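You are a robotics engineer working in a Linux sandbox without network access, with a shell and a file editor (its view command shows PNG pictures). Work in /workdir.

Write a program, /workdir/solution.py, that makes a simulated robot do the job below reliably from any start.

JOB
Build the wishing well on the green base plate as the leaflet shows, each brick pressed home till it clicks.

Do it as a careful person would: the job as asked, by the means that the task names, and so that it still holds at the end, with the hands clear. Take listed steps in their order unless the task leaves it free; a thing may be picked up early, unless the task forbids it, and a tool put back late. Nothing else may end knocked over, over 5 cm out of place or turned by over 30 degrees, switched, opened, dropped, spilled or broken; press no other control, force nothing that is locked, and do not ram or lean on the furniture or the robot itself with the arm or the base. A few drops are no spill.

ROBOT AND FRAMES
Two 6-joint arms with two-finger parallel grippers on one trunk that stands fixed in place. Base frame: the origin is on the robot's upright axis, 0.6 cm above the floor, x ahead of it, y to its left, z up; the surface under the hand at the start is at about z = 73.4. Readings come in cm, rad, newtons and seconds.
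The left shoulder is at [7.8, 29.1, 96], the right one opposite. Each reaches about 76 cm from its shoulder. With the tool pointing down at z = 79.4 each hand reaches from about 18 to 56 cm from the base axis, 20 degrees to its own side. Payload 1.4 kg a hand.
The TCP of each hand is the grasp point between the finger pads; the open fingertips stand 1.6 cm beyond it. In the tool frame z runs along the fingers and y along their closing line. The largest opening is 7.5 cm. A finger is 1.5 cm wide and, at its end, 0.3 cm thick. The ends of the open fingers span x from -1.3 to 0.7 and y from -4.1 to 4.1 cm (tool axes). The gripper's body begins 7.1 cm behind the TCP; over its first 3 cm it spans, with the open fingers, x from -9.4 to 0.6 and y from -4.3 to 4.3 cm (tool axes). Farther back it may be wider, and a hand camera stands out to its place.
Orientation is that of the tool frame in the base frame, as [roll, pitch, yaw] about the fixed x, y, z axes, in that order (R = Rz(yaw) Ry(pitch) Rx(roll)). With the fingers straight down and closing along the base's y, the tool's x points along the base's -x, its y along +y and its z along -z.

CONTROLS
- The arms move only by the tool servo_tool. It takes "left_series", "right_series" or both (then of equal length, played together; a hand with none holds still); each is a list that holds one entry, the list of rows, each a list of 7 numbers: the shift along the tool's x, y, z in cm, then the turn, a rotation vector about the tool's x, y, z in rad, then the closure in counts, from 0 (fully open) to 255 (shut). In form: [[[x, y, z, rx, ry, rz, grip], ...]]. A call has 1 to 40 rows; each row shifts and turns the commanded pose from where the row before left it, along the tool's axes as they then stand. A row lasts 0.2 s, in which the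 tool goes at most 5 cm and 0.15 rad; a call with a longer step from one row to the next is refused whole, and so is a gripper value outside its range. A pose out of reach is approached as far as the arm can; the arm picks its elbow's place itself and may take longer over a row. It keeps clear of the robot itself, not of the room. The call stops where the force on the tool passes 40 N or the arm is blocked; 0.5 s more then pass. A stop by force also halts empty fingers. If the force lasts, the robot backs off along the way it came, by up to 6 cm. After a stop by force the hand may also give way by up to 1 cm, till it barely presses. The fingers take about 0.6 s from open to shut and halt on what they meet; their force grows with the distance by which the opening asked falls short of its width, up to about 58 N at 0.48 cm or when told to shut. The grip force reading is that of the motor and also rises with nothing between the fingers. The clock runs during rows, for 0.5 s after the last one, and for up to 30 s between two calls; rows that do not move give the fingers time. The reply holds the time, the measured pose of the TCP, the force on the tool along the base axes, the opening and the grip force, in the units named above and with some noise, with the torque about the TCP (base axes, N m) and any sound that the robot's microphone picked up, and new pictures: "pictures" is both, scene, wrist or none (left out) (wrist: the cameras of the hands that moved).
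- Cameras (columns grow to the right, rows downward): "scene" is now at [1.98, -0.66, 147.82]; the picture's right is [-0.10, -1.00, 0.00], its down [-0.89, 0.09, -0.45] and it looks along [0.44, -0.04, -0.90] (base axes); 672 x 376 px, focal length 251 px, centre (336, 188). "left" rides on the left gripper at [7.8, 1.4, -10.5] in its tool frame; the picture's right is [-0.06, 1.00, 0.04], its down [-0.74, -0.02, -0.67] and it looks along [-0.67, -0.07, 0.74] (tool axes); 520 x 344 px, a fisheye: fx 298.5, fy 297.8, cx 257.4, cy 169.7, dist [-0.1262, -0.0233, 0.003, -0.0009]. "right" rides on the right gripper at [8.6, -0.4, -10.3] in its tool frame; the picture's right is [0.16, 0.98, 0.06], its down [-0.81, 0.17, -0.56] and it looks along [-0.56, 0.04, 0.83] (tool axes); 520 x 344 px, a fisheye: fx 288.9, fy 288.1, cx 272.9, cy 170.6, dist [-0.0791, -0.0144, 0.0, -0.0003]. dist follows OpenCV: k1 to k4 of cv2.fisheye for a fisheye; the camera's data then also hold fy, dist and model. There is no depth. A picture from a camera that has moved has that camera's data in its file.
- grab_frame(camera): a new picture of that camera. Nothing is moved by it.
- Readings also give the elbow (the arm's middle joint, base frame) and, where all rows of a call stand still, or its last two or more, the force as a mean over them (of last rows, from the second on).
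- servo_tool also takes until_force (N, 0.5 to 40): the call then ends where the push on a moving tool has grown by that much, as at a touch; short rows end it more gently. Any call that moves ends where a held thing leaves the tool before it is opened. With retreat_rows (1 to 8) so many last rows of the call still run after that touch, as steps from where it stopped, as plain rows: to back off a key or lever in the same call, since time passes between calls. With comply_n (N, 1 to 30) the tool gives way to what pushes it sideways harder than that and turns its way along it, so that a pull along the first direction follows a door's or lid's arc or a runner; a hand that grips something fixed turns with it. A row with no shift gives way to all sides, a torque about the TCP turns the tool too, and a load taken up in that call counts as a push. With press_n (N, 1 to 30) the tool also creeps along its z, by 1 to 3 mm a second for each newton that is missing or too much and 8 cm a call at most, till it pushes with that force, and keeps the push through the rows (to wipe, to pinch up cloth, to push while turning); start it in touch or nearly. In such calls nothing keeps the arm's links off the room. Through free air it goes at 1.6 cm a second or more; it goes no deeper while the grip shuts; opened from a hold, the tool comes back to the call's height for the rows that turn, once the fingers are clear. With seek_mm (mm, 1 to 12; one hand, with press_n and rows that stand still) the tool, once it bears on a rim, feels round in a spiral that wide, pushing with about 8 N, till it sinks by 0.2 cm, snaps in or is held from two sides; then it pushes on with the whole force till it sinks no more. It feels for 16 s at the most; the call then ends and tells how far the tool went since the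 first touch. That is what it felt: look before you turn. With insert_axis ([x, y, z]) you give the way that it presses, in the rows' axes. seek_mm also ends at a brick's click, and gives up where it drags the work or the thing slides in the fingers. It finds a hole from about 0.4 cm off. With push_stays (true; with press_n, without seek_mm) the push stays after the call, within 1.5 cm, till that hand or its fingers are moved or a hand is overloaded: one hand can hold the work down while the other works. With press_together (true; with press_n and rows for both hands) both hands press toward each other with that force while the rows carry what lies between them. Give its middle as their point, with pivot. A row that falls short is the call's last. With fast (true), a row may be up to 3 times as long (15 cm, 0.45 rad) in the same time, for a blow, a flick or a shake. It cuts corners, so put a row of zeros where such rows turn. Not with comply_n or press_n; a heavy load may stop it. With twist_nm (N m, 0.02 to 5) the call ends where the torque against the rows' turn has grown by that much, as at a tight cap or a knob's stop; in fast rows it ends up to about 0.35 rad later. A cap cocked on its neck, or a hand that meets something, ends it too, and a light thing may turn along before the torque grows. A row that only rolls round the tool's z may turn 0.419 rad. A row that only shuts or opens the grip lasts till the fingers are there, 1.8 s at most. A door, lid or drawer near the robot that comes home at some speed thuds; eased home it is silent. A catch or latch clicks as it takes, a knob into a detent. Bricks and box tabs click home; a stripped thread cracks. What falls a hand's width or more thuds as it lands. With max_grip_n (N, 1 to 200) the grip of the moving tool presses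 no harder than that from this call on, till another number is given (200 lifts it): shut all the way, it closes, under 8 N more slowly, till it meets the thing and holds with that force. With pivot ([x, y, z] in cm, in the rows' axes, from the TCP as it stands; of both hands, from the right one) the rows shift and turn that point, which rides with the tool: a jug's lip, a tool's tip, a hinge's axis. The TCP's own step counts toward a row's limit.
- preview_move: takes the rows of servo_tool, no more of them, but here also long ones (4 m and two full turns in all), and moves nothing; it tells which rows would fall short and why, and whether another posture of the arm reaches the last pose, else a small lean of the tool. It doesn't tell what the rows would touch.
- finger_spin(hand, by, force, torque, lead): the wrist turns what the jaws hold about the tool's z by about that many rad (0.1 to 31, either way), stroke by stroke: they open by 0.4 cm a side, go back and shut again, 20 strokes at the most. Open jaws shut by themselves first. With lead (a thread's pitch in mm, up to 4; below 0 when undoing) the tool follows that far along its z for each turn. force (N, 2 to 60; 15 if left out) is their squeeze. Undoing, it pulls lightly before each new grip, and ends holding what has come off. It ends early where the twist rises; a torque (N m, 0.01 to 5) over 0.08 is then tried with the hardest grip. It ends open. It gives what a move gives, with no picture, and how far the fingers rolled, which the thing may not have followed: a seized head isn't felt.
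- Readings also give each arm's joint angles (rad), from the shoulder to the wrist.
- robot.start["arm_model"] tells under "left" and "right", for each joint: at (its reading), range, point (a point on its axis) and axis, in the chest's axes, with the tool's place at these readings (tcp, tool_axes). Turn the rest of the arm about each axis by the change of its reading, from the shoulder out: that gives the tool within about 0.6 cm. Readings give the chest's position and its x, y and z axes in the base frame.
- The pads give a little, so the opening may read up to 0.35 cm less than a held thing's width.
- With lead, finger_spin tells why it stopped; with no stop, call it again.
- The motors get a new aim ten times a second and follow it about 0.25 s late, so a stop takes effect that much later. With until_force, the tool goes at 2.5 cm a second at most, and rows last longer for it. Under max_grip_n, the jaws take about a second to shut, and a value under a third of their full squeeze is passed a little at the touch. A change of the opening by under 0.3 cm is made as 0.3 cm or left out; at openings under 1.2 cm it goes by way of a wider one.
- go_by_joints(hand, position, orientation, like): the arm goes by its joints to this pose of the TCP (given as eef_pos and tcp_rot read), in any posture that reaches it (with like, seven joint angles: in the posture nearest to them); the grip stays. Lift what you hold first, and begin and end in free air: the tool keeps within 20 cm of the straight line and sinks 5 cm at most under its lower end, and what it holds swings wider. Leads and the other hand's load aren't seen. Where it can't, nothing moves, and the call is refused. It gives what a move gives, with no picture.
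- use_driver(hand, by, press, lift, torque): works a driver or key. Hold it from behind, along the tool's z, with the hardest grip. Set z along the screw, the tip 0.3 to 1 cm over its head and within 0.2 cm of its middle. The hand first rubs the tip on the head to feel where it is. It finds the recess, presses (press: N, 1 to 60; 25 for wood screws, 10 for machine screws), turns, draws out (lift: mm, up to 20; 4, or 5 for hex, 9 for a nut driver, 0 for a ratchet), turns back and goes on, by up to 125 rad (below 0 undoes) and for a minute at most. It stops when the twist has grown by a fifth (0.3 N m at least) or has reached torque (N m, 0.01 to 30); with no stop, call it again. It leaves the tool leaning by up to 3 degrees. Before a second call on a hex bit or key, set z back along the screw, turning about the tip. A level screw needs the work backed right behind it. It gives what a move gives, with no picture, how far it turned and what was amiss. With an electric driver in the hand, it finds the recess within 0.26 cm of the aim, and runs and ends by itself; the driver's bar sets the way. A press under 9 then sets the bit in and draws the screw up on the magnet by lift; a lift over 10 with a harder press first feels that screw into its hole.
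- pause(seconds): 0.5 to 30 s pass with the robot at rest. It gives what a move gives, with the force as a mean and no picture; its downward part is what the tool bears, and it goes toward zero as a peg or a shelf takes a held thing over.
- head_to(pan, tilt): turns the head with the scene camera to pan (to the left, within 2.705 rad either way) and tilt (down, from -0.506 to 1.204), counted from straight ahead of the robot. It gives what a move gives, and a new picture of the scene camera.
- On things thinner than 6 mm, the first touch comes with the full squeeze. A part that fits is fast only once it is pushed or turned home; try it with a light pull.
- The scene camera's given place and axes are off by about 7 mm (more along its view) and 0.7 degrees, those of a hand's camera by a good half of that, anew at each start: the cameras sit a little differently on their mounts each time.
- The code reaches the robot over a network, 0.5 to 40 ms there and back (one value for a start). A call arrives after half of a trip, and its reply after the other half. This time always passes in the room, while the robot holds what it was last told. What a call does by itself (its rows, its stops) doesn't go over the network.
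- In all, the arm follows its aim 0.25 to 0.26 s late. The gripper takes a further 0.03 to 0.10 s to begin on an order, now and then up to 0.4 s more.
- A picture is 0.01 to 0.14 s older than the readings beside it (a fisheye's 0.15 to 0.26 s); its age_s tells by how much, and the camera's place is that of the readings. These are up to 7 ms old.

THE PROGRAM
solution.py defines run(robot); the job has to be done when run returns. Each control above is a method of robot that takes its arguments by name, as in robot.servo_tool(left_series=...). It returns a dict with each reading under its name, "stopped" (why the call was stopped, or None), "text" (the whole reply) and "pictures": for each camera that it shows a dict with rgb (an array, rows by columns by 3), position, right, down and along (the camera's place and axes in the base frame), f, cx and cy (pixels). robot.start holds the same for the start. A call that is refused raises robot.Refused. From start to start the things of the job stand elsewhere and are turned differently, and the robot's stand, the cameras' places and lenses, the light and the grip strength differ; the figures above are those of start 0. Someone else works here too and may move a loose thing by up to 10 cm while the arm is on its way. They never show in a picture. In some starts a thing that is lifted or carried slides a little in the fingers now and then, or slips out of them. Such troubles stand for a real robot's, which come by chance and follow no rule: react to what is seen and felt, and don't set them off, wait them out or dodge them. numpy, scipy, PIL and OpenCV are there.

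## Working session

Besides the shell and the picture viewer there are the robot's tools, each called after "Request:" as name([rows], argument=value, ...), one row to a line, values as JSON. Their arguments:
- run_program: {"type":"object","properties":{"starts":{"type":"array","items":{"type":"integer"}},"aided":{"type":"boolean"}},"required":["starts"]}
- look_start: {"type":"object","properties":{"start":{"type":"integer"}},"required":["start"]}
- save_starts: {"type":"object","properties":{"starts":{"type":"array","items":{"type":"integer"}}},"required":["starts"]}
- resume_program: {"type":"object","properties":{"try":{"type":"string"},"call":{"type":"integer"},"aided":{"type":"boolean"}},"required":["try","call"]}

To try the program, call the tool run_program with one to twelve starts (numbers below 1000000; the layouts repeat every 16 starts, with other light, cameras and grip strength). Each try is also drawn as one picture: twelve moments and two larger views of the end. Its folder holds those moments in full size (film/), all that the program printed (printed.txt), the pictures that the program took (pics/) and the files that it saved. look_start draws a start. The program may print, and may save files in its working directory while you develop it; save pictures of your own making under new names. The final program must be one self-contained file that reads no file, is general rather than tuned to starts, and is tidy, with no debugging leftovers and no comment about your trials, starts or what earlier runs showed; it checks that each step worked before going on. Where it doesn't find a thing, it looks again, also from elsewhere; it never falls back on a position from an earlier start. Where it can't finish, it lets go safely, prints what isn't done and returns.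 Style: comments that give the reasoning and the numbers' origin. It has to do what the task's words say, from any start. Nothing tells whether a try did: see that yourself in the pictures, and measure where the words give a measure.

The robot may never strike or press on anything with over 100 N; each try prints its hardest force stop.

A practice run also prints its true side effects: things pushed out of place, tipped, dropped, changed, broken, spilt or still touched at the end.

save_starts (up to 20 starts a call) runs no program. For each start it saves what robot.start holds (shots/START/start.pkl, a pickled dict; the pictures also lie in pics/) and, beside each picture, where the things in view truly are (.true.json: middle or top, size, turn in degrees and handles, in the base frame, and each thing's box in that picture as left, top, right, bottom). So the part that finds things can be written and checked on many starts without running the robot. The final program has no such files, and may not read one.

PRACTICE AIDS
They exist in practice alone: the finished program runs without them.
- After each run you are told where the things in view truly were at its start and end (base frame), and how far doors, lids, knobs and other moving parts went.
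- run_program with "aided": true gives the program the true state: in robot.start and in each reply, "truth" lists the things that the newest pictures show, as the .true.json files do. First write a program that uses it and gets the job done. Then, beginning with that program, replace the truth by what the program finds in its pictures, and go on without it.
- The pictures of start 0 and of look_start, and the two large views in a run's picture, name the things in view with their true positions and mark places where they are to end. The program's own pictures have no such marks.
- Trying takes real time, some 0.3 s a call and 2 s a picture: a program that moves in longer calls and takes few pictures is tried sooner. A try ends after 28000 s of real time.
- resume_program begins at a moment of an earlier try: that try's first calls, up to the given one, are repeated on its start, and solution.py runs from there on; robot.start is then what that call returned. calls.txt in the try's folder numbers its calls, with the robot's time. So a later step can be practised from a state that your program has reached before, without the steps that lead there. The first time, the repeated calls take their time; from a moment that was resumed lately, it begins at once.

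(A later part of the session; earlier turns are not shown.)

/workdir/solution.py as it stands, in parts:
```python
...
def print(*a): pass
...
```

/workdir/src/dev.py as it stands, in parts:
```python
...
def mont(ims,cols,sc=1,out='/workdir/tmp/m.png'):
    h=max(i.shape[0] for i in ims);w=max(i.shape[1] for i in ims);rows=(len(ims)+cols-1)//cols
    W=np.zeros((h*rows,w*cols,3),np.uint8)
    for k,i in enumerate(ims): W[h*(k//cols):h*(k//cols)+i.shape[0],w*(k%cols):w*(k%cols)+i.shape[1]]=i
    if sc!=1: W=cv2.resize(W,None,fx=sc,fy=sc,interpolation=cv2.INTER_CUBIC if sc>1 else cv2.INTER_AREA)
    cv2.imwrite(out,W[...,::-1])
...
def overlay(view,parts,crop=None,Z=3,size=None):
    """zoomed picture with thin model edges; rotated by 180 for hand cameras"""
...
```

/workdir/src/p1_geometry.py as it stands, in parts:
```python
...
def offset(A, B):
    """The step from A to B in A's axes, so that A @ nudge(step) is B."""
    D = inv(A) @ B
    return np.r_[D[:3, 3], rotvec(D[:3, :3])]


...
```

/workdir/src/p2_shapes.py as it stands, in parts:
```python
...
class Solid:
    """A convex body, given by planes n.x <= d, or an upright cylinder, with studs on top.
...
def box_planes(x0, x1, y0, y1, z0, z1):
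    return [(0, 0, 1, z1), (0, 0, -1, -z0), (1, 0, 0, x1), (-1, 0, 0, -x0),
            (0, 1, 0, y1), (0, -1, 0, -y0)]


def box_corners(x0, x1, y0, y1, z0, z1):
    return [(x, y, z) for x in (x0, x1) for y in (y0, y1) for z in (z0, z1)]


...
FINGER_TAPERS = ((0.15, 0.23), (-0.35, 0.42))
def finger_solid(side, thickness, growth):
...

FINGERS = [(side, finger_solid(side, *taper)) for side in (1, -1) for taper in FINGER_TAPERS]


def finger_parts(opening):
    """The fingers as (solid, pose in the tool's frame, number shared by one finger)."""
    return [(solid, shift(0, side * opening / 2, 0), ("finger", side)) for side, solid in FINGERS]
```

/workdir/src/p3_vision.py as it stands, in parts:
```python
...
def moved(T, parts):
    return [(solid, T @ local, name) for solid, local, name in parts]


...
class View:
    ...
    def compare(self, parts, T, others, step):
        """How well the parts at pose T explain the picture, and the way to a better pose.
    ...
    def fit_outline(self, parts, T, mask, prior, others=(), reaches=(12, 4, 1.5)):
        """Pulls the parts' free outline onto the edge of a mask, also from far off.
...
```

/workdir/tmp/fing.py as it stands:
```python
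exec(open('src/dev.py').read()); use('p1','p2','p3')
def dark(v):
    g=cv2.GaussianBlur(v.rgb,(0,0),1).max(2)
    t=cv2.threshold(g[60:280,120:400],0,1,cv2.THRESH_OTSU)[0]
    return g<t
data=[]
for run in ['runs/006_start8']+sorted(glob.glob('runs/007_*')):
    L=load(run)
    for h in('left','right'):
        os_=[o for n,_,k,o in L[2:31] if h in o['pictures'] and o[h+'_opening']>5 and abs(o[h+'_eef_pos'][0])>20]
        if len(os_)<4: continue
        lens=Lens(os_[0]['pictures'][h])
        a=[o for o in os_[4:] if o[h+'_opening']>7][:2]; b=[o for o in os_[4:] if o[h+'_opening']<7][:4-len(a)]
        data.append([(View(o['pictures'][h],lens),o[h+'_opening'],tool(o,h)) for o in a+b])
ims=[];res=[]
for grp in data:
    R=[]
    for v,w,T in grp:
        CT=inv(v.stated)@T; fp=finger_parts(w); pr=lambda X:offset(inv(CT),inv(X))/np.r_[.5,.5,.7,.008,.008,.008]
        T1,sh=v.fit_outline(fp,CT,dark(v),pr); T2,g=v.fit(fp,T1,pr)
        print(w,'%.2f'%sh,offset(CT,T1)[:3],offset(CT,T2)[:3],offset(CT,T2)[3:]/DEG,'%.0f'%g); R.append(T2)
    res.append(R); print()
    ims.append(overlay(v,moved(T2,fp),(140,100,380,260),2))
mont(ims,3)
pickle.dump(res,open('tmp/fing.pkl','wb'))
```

View /workdir/tmp/m.png

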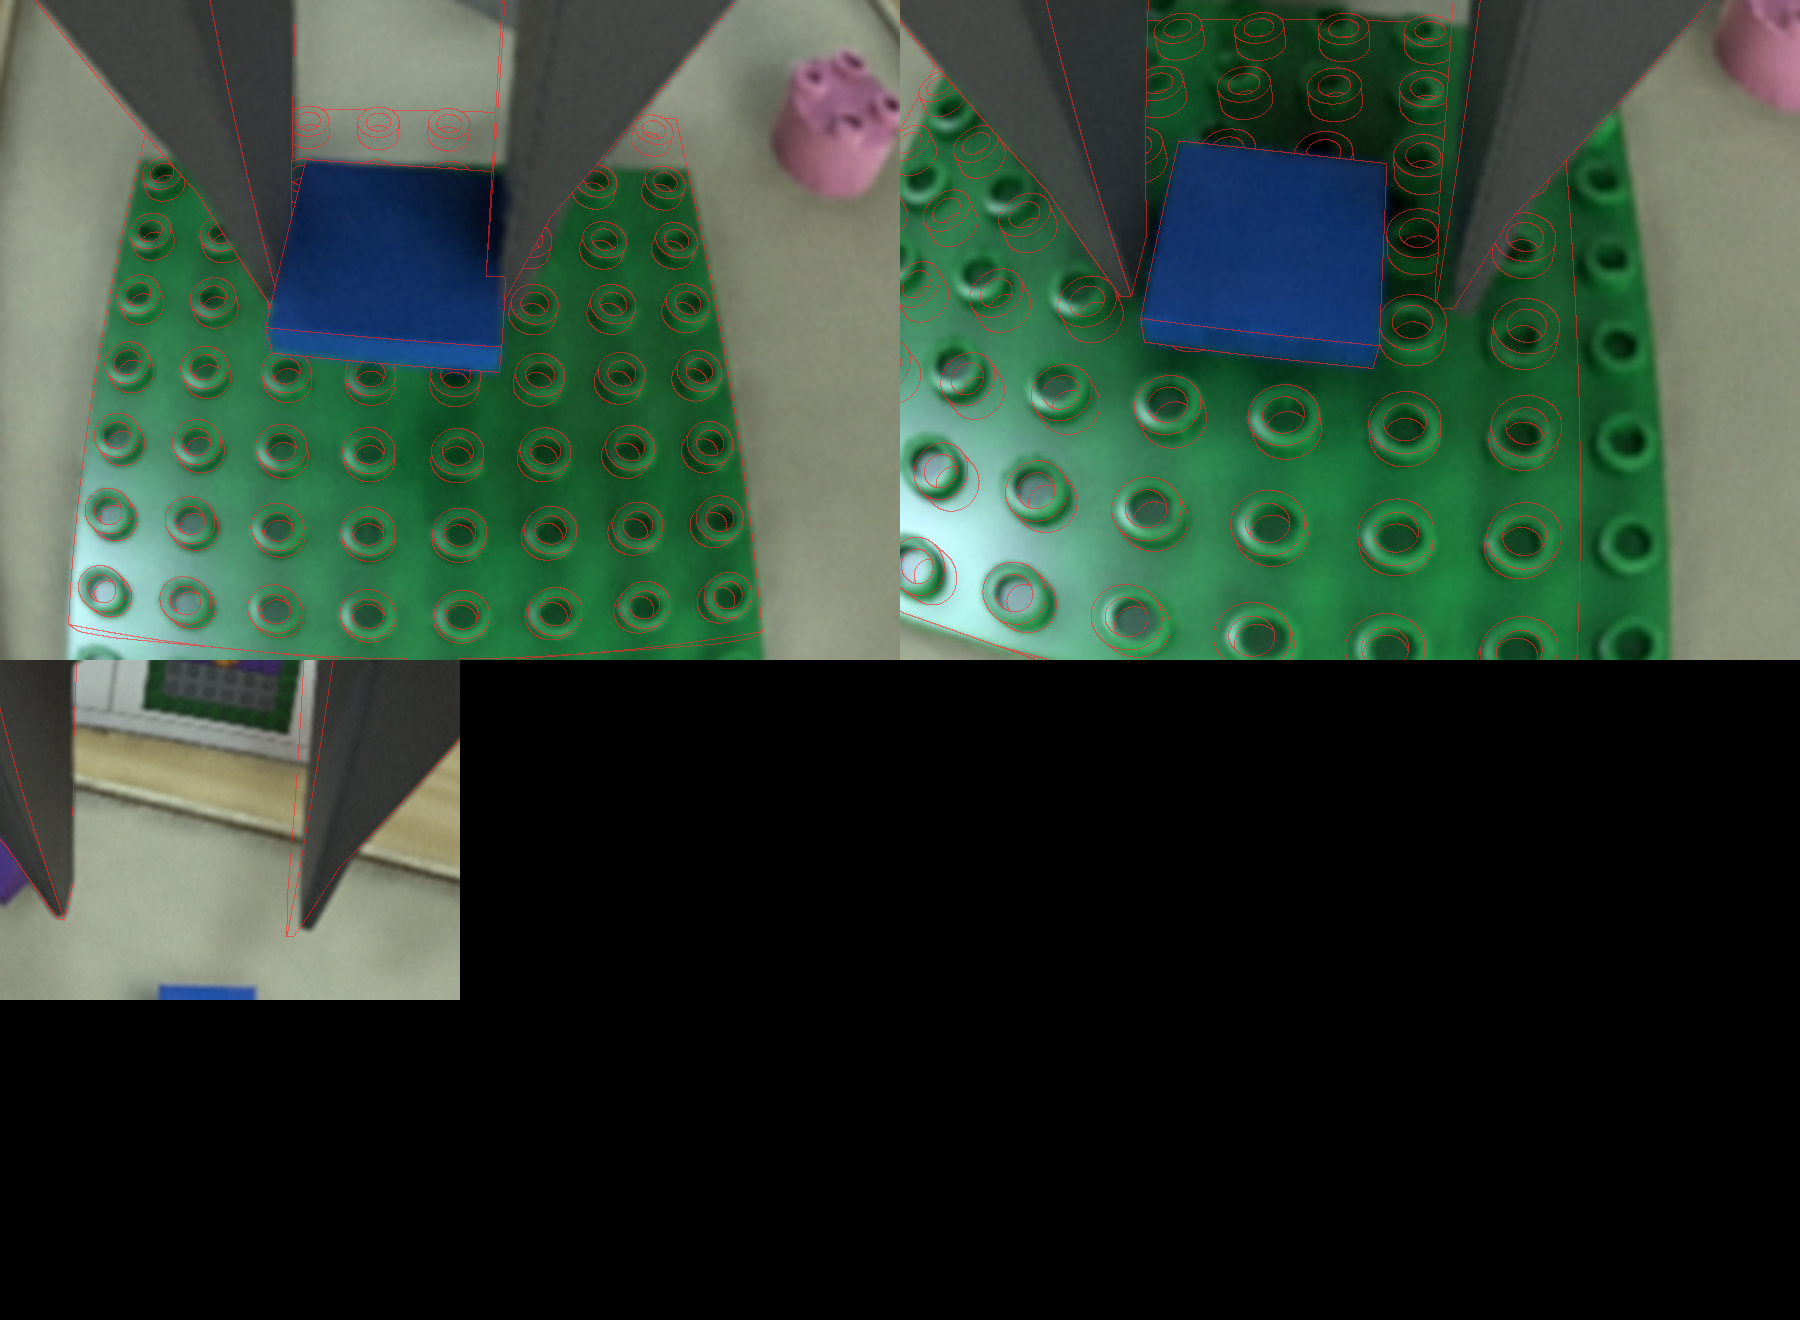

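```bash
cd /workdir; python3 - <<'E'
s=open('src/p2_shapes.py').read()
s=s.replace('''for taper in FINGER_TAPERS]
''','''for taper in FINGER_TAPERS]
# A box round the fingers' roots and their rails, which hide the rest of the picture.
PALM = Solid(box_planes(-9.4, 0.7, -7, 7, -8, -5.5), box_corners(-9.4, 0.7, -7, 7, -8, -5.5))
''')
open('src/p2_shapes.py','w').write(s)
s=open('tmp/fing.py').read()
s=s.replace("o[h+'_opening']>5 and","o.get(h+'_opening',0)>5 and")
s=s[:s.index('ims=[];res=[]')]+'''
def mkprior(CT): return lambda X:offset(inv(CT),inv(X))/np.r_[.5,.5,.7,.008,.008,.008]
res=[]
for grp in data:
    R=[]
    for v,w,T in grp:
        CT=inv(v.stated)@T; fp=finger_parts(w); pr=mkprior(CT)
        T1,sh=v.fit_outline(fp,CT,dark(v),pr,[(PALM,CT,'palm')]); T2,g=v.fit(fp,T1,pr,[(PALM,T1,'palm')]); R.append(T2)
    res.append(R)
P0=[[T.copy() for T in R] for R in res]
def setp(x):
    global FINGER_BACK,FINGER_SLANT,FINGERS,GAP
    FINGER_BACK,FINGER_SLANT=x[0],x[1]; GAP=x[6]
    FINGERS=[(s,finger_solid(s,*t)) for s in (1,-1) for t in ((x[2]-1.3*x[3],x[3]),(x[4]-4.5*x[5],x[5]))]
def total(x,keep=False):
    setp(x); G=0
    for grp,R,PP in zip(data,res,P0):
        for i,(v,w,T) in enumerate(grp):
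            if i%2 and not keep: continue
            X,g=v.fit(finger_parts(w+GAP),R[i],mkprior(inv(v.stated)@T),[(PALM,PP[i],'palm')],steps=(1,),rounds=5 if keep else 1)
            G+=v.compare(finger_parts(w+GAP),X,[(PALM,PP[i],'palm')],1)[0]
            if keep: R[i]=X
    return G
x=np.array([-.55,.72,.45,.23,1.54,.42,0]); st=np.array([.15,.04,.04,.03,.05,.02,0])
for it in range(3):
    total(x,True); g0=total(x)
    for k in range(6):
        d=np.eye(7)[k]*st[k]; a,b=total(x-d),total(x+d); c=a+b-2*g0
        t=np.clip((a-b)/(2*c),-2,2) if c<0 else np.sign(b-a); x=x+t*d; g0=total(x)
    print(x.round(3).tolist(),g0,flush=True)
total(x,True); ims=[]
for grp,R in zip(data,res):
    print(' | '.join('%.1f %s'%(w,offset(inv(v.stated)@T,X)[:3]) for (v,w,T),X in zip(grp,R)))
    v,w,T=grp[-1]; ims.append(overlay(v,moved(R[-1],finger_parts(w)),(150,100,370,250),2))
mont(ims,3)
'''
open('tmp/fing.py','w').write(s)
E
export OMP_NUM_THREADS=1 OPENBLAS_NUM_THREADS=1; time python3 tmp/fing.py
```

```text
[-0.634, 0.704, 0.488, 0.181, 1.508, 0.421, 0.0] 2321.5694946289063
[-0.682, 0.705, 0.494, 0.179, 1.503, 0.418, 0.0] 2398.0465576171873
[-0.699, 0.717, 0.495, 0.182, 1.496, 0.416, 0.0] 2400.417491149902
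Traceback (most recent call last):
  File "/workdir/tmp/fing.py", line 48, in <module>
    v,w,T=grp[-1]; ims.append(overlay(v,moved(R[-1],finger_parts(w)),(150,100,370,250),2))
          ~~~^^^^
IndexError: list index out of range

real	1m10.702s
user	1m10.270s
sys	0m0.340s
```

```bash
cd /workdir && ls && ls src tmp runs && cat src/p1_geometry.py src/p2_shapes.py
```

```text
pics
runs
shots
solution.py
src
start0
tmp
runs:
002_start8
003_start8
004_start8
005_start8
006_start8
007_start19
007_start22
007_start27
007_start30

src:
dev.py
lib0.py
p1_geometry.py
p2_shapes.py
p3_vision.py
rec.py

tmp:
a.py
fing.py
list.py
m.png
mont.py
sc0.png
sc1.png
sc2.png
sc3.png
import cv2
import numpy as np
from scipy import ndimage
from scipy.optimize import least_squares, linear_sum_assignment
from scipy.spatial.transform import Rotation

# --------------------------------------------------------------------------------------
# Poses (4 x 4 matrices; cm and rad)
# --------------------------------------------------------------------------------------

DEG = np.pi / 180
UP = np.array([0.0, 0.0, 1.0])
DOWN = np.diag([-1.0, 1.0, -1.0])  # the tool's axes with the fingers straight down


def rot(vector):
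    return cv2.Rodrigues(np.asarray(vector, float))[0]


def rotvec(R):
    return Rotation.from_matrix(R).as_rotvec()


def rot_x(angle):
    return rot([angle, 0, 0])


def rot_y(angle):
    return rot([0, angle, 0])


def rot_z(angle):
    return rot([0, 0, angle])


def pose(R=np.eye(3), p=(0, 0, 0)):
    T = np.eye(4)
    T[:3, :3], T[:3, 3] = R, p
    return T


def shift(x, y, z):
    return pose(p=(x, y, z))


def inv(T):
    return pose(T[:3, :3].T, -T[:3, :3].T @ T[:3, 3])


def apply(T, points):
    return np.asarray(points, float) @ T[:3, :3].T + T[:3, 3]


def nudge(step):
    """The pose made of a shift (first three numbers) and a rotation vector."""
    return pose(rot(step[3:]), step[:3])


def offset(A, B):
    """The step from A to B in A's axes, so that A @ nudge(step) is B."""
    D = inv(A) @ B
    return np.r_[D[:3, 3], rotvec(D[:3, :3])]


def yaw_of(T):
    return np.arctan2(T[1, 0] - T[0, 1], T[0, 0] + T[1, 1])


def tilt_of(T):
    return np.arccos(np.clip(T[2, 2], -1, 1))


def wrap(angle, period=2 * np.pi):
    return (angle + period / 2) % period - period / 2


def norm(vector):
    return float(np.linalg.norm(vector))


# --------------------------------------------------------------------------------------
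# The bricks and the model of the leaflet
# --------------------------------------------------------------------------------------

# The set is of the common double size: studs 1.6 cm apart, a brick three plates high.
PITCH, PLATE_H, BRICK_H = 1.6, 0.64, 1.92
STUD_R, BORE_R, STUD_H = 0.47, 0.28, 0.42
SEAM = 0.015  # each side stands back this far from the grid
SLOPE_LIP = 0.35  # the upright edge at a slope's low end


class Solid:
    """A convex body, given by planes n.x <= d, or an upright cylinder, with studs on top.

    A brick's frame lies in the middle of its underside, with z up and x along its length;
    a slope falls toward +x."""

    def __init__(self, planes, corners, radius=None, studs=None, height=0.0):
        self.planes = np.array(planes, np.float32)
        self.corners = np.array(corners, float)
        self.radius, self.studs, self.height = radius, studs, height

    def cast(self, eye, rays):
        """For rays (3 x n) from the eye: distance, face number and two shading values."""
        eye = eye.astype(np.float32)
        along = self.planes[:, :3] @ rays + np.float32(1e-9)
        reach = (self.planes[:, 3] - self.planes[:, :3] @ eye)[:, None] / along
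        enter = np.where(along < 0, reach, -np.inf)
        face, near = enter.argmax(0), enter.max(0)
        far = np.where(along > 0, reach, np.inf).min(0)
        shade = np.full((2, len(near)), np.nan, np.float32)  # NaN marks a flat face
        if self.radius:
            first, last = cross_circle(eye[:2, None], rays[:2], self.radius)
            side = first > near
            near, far = np.maximum(near, first), np.minimum(far, last)
            face[side] = 2
            shade[:, side] = (eye[:2, None] + near[side] * rays[:2, side]) / self.radius
        near[(near > far) | (near <= 0)] = np.inf
        if self.studs:
            self.cast_studs(eye, rays, near, face, shade)
        return near, face, shade

    def cast_studs(self, eye, rays, near, face, shade):
        """Adds the hollow studs: faces 8 (wall), 9 (rim), 10 (bore) and 11 (bore's floor)."""
        (x0, nx), (y0, ny) = self.studs
        fall = rays[2] - np.float32(1e-7)
        top, foot = (self.height + STUD_H - eye[2]) / fall, (self.height - eye[2]) / fall
        if nx * ny <= 4 and eye[2] < 0.4 * norm(eye):  # seen from the side: try each stud
            centres = [np.float32([[x0 + i * PITCH], [y0 + j * PITCH]])
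                       for i in range(nx) for j in range(ny)]
        else:  # seen from above, a ray can only meet the stud that it passes nearest to
            first = np.float32([[x0], [y0]])
            cell = np.rint((eye[:2, None] + (top + foot) / 2 * rays[:2] - first) / PITCH)
            centres = [first + PITCH * np.clip(cell, 0, np.float32([[nx - 1], [ny - 1]]))]
        for centre in centres:
            start = np.broadcast_to(eye[:2, None] - centre, rays[:2].shape)
            enter, leave = cross_circle(start, rays[:2], STUD_R)
            at = np.maximum(enter, np.minimum(top, foot))
            hit = np.flatnonzero((at < np.minimum(leave, np.maximum(top, foot))) & (at < near))
            spot = start[:, hit] + at[hit] * rays[:2, hit]
            radius = np.hypot(*spot) + 1e-6
            wall = enter[hit] > top[hit]
            bore = ~wall & (radius < BORE_R)
            back = cross_circle(start[:, hit], rays[:2, hit], BORE_R)[1]
            floor = bore & (back > foot[hit])
            # The rim is rounded off to both sides, so its shading turns with the radius.
            lean = np.where(wall, 1, (2 * radius - STUD_R - BORE_R) / (STUD_R - BORE_R))
            inside = (start[:, hit] + np.minimum(back, foot[hit]) * rays[:2, hit]) / BORE_R
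            near[hit] = at[hit]
            face[hit] = 9 - wall + bore + floor.astype(int)
            shade[:, hit] = np.where(bore, inside, spot / radius * lean)


def cross_circle(start, rays, radius):
    """Where rays in the plane enter and leave a circle about the origin."""
    a = rays[0] ** 2 + rays[1] ** 2 + np.float32(1e-9)
    middle = -(start[0] * rays[0] + start[1] * rays[1]) / a
    room = radius ** 2 - (start[0] * rays[1] - start[1] * rays[0]) ** 2 / a
    half = np.where(room > 0, np.sqrt(np.abs(room) / a), np.float32(-1e6))
    return middle - half, middle + half


def box_planes(x0, x1, y0, y1, z0, z1):
    return [(0, 0, 1, z1), (0, 0, -1, -z0), (1, 0, 0, x1), (-1, 0, 0, -x0),
            (0, 1, 0, y1), (0, -1, 0, -y0)]


def box_corners(x0, x1, y0, y1, z0, z1):
    return [(x, y, z) for x in (x0, x1) for y in (y0, y1) for z in (z0, z1)]


class Kind(Solid):
    """A kind of brick. It looks the same again after a turn by its period."""

    def __init__(self, name, colour, nx, ny, height, form="box"):
        self.name, self.colour, self.form = name, colour, form
        self.half = hx, hy = nx * PITCH / 2 - SEAM, ny * PITCH / 2 - SEAM
        self.period = 2 * np.pi if form == "slope" else np.pi / 2 if nx == ny else np.pi
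        self.top = height + (0 if form == "tile" else STUD_H)
        planes = box_planes(-hx, hx, -hy, hy, 0, height)
        studs = [((1 - nx) * PITCH / 2, nx), ((1 - ny) * PITCH / 2, ny)]
        if form == "slope":
            planes.append(((height - SLOPE_LIP) / hx, 0, 1, height))
            studs[0] = (-PITCH / 2, 1)
        super().__init__(planes[:2] if form == "round" else planes,
                         box_corners(-hx, hx, -hy, hy, 0, self.top),
                         hx if form == "round" else None,
                         None if form == "tile" else studs, height)


BASE = Kind("green base plate", "green", 8, 8, PLATE_H)
TILE = Kind("blue tile", "blue", 2, 2, PLATE_H, "tile")
LONG = Kind("grey 2x6 brick", "grey", 6, 2, BRICK_H)
GREY = Kind("grey 2x2 brick", "grey", 2, 2, BRICK_H)
WHITE = Kind("white round brick", "white", 2, 2, BRICK_H, "round")
PINK = Kind("pink round brick", "pink", 2, 2, BRICK_H, "round")
BEAM = Kind("brown 2x6 plate", "brown", 6, 2, PLATE_H)
PURPLE = Kind("purple 2x2 brick", "purple", 2, 2, BRICK_H)
SLOPE = Kind("purple slope", "purple", 2, 2, BRICK_H, "slope")
YELLOW = Kind("yellow round brick", "yellow", 2, 2, BRICK_H, "round")


def seat(x, y, plates, turn=0.0):
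    """A brick's pose on the base plate: studs from its middle and height in plates."""
    return pose(rot_z(turn), (x * PITCH, y * PITCH, plates * PLATE_H))


# Steps 2 to 10 of the leaflet, in its order (step 1 is the base plate itself).
LEAFLET = [
    (2, TILE, seat(0, 0, 1)),
    (3, LONG, seat(0, 2, 1)), (3, LONG, seat(0, -2, 1)),
    (4, GREY, seat(2, 0, 1)), (4, GREY, seat(-2, 0, 1)),
    (5, WHITE, seat(2, 0, 4)), (5, WHITE, seat(-2, 0, 4)),
    (6, PINK, seat(2, 0, 7)), (6, PINK, seat(-2, 0, 7)),
    (7, BEAM, seat(0, 0, 10)),
    (8, SLOPE, seat(2, 0, 11)), (8, PURPLE, seat(0, 0, 11)), (8, SLOPE, seat(-2, 0, 11, np.pi)),
    (9, SLOPE, seat(1, 0, 14)), (9, SLOPE, seat(-1, 0, 14, np.pi)),
    (10, YELLOW, seat(0, 0, 17)),
]

# A finger in the tool's frame, measured in pictures: its end, its straight edge toward the
# camera, the slanting edge at its back, and its thickness, which grows in two stretches
# (thickness carried on to the end, growth for each cm).
TIP_Z, FINGER_FRONT, FINGER_BACK, FINGER_SLANT = 1.6, 0.6, -0.55, 0.72
FINGER_TAPERS = ((0.15, 0.23), (-0.35, 0.42))


def finger_solid(side, thickness, growth):
    planes = [(0, 0, 1, TIP_Z), (0, 0, -1, 8), (1, 0, 0, FINGER_FRONT), (0, -side, 0, 0),
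              (-1, 0, FINGER_SLANT, FINGER_SLANT * TIP_Z - FINGER_BACK),
              (0, side, growth, thickness + growth * TIP_Z)]
    root = side * (thickness + growth * (8 + TIP_Z))
    return Solid(planes, box_corners(FINGER_BACK, FINGER_FRONT, 0, side * 0.3, TIP_Z, TIP_Z)
                 + box_corners(-8, FINGER_FRONT, 0, root, -8, -8))


FINGERS = [(side, finger_solid(side, *taper)) for side in (1, -1) for taper in FINGER_TAPERS]
# A box round the fingers' roots and their rails, which hide the rest of the picture.
PALM = Solid(box_planes(-9.4, 0.7, -7, 7, -8, -5.5), box_corners(-9.4, 0.7, -7, 7, -8, -5.5))


def finger_parts(opening):
    """The fingers as (solid, pose in the tool's frame, number shared by one finger)."""
    return [(solid, shift(0, side * opening / 2, 0), ("finger", side)) for side, solid in FINGERS]
```

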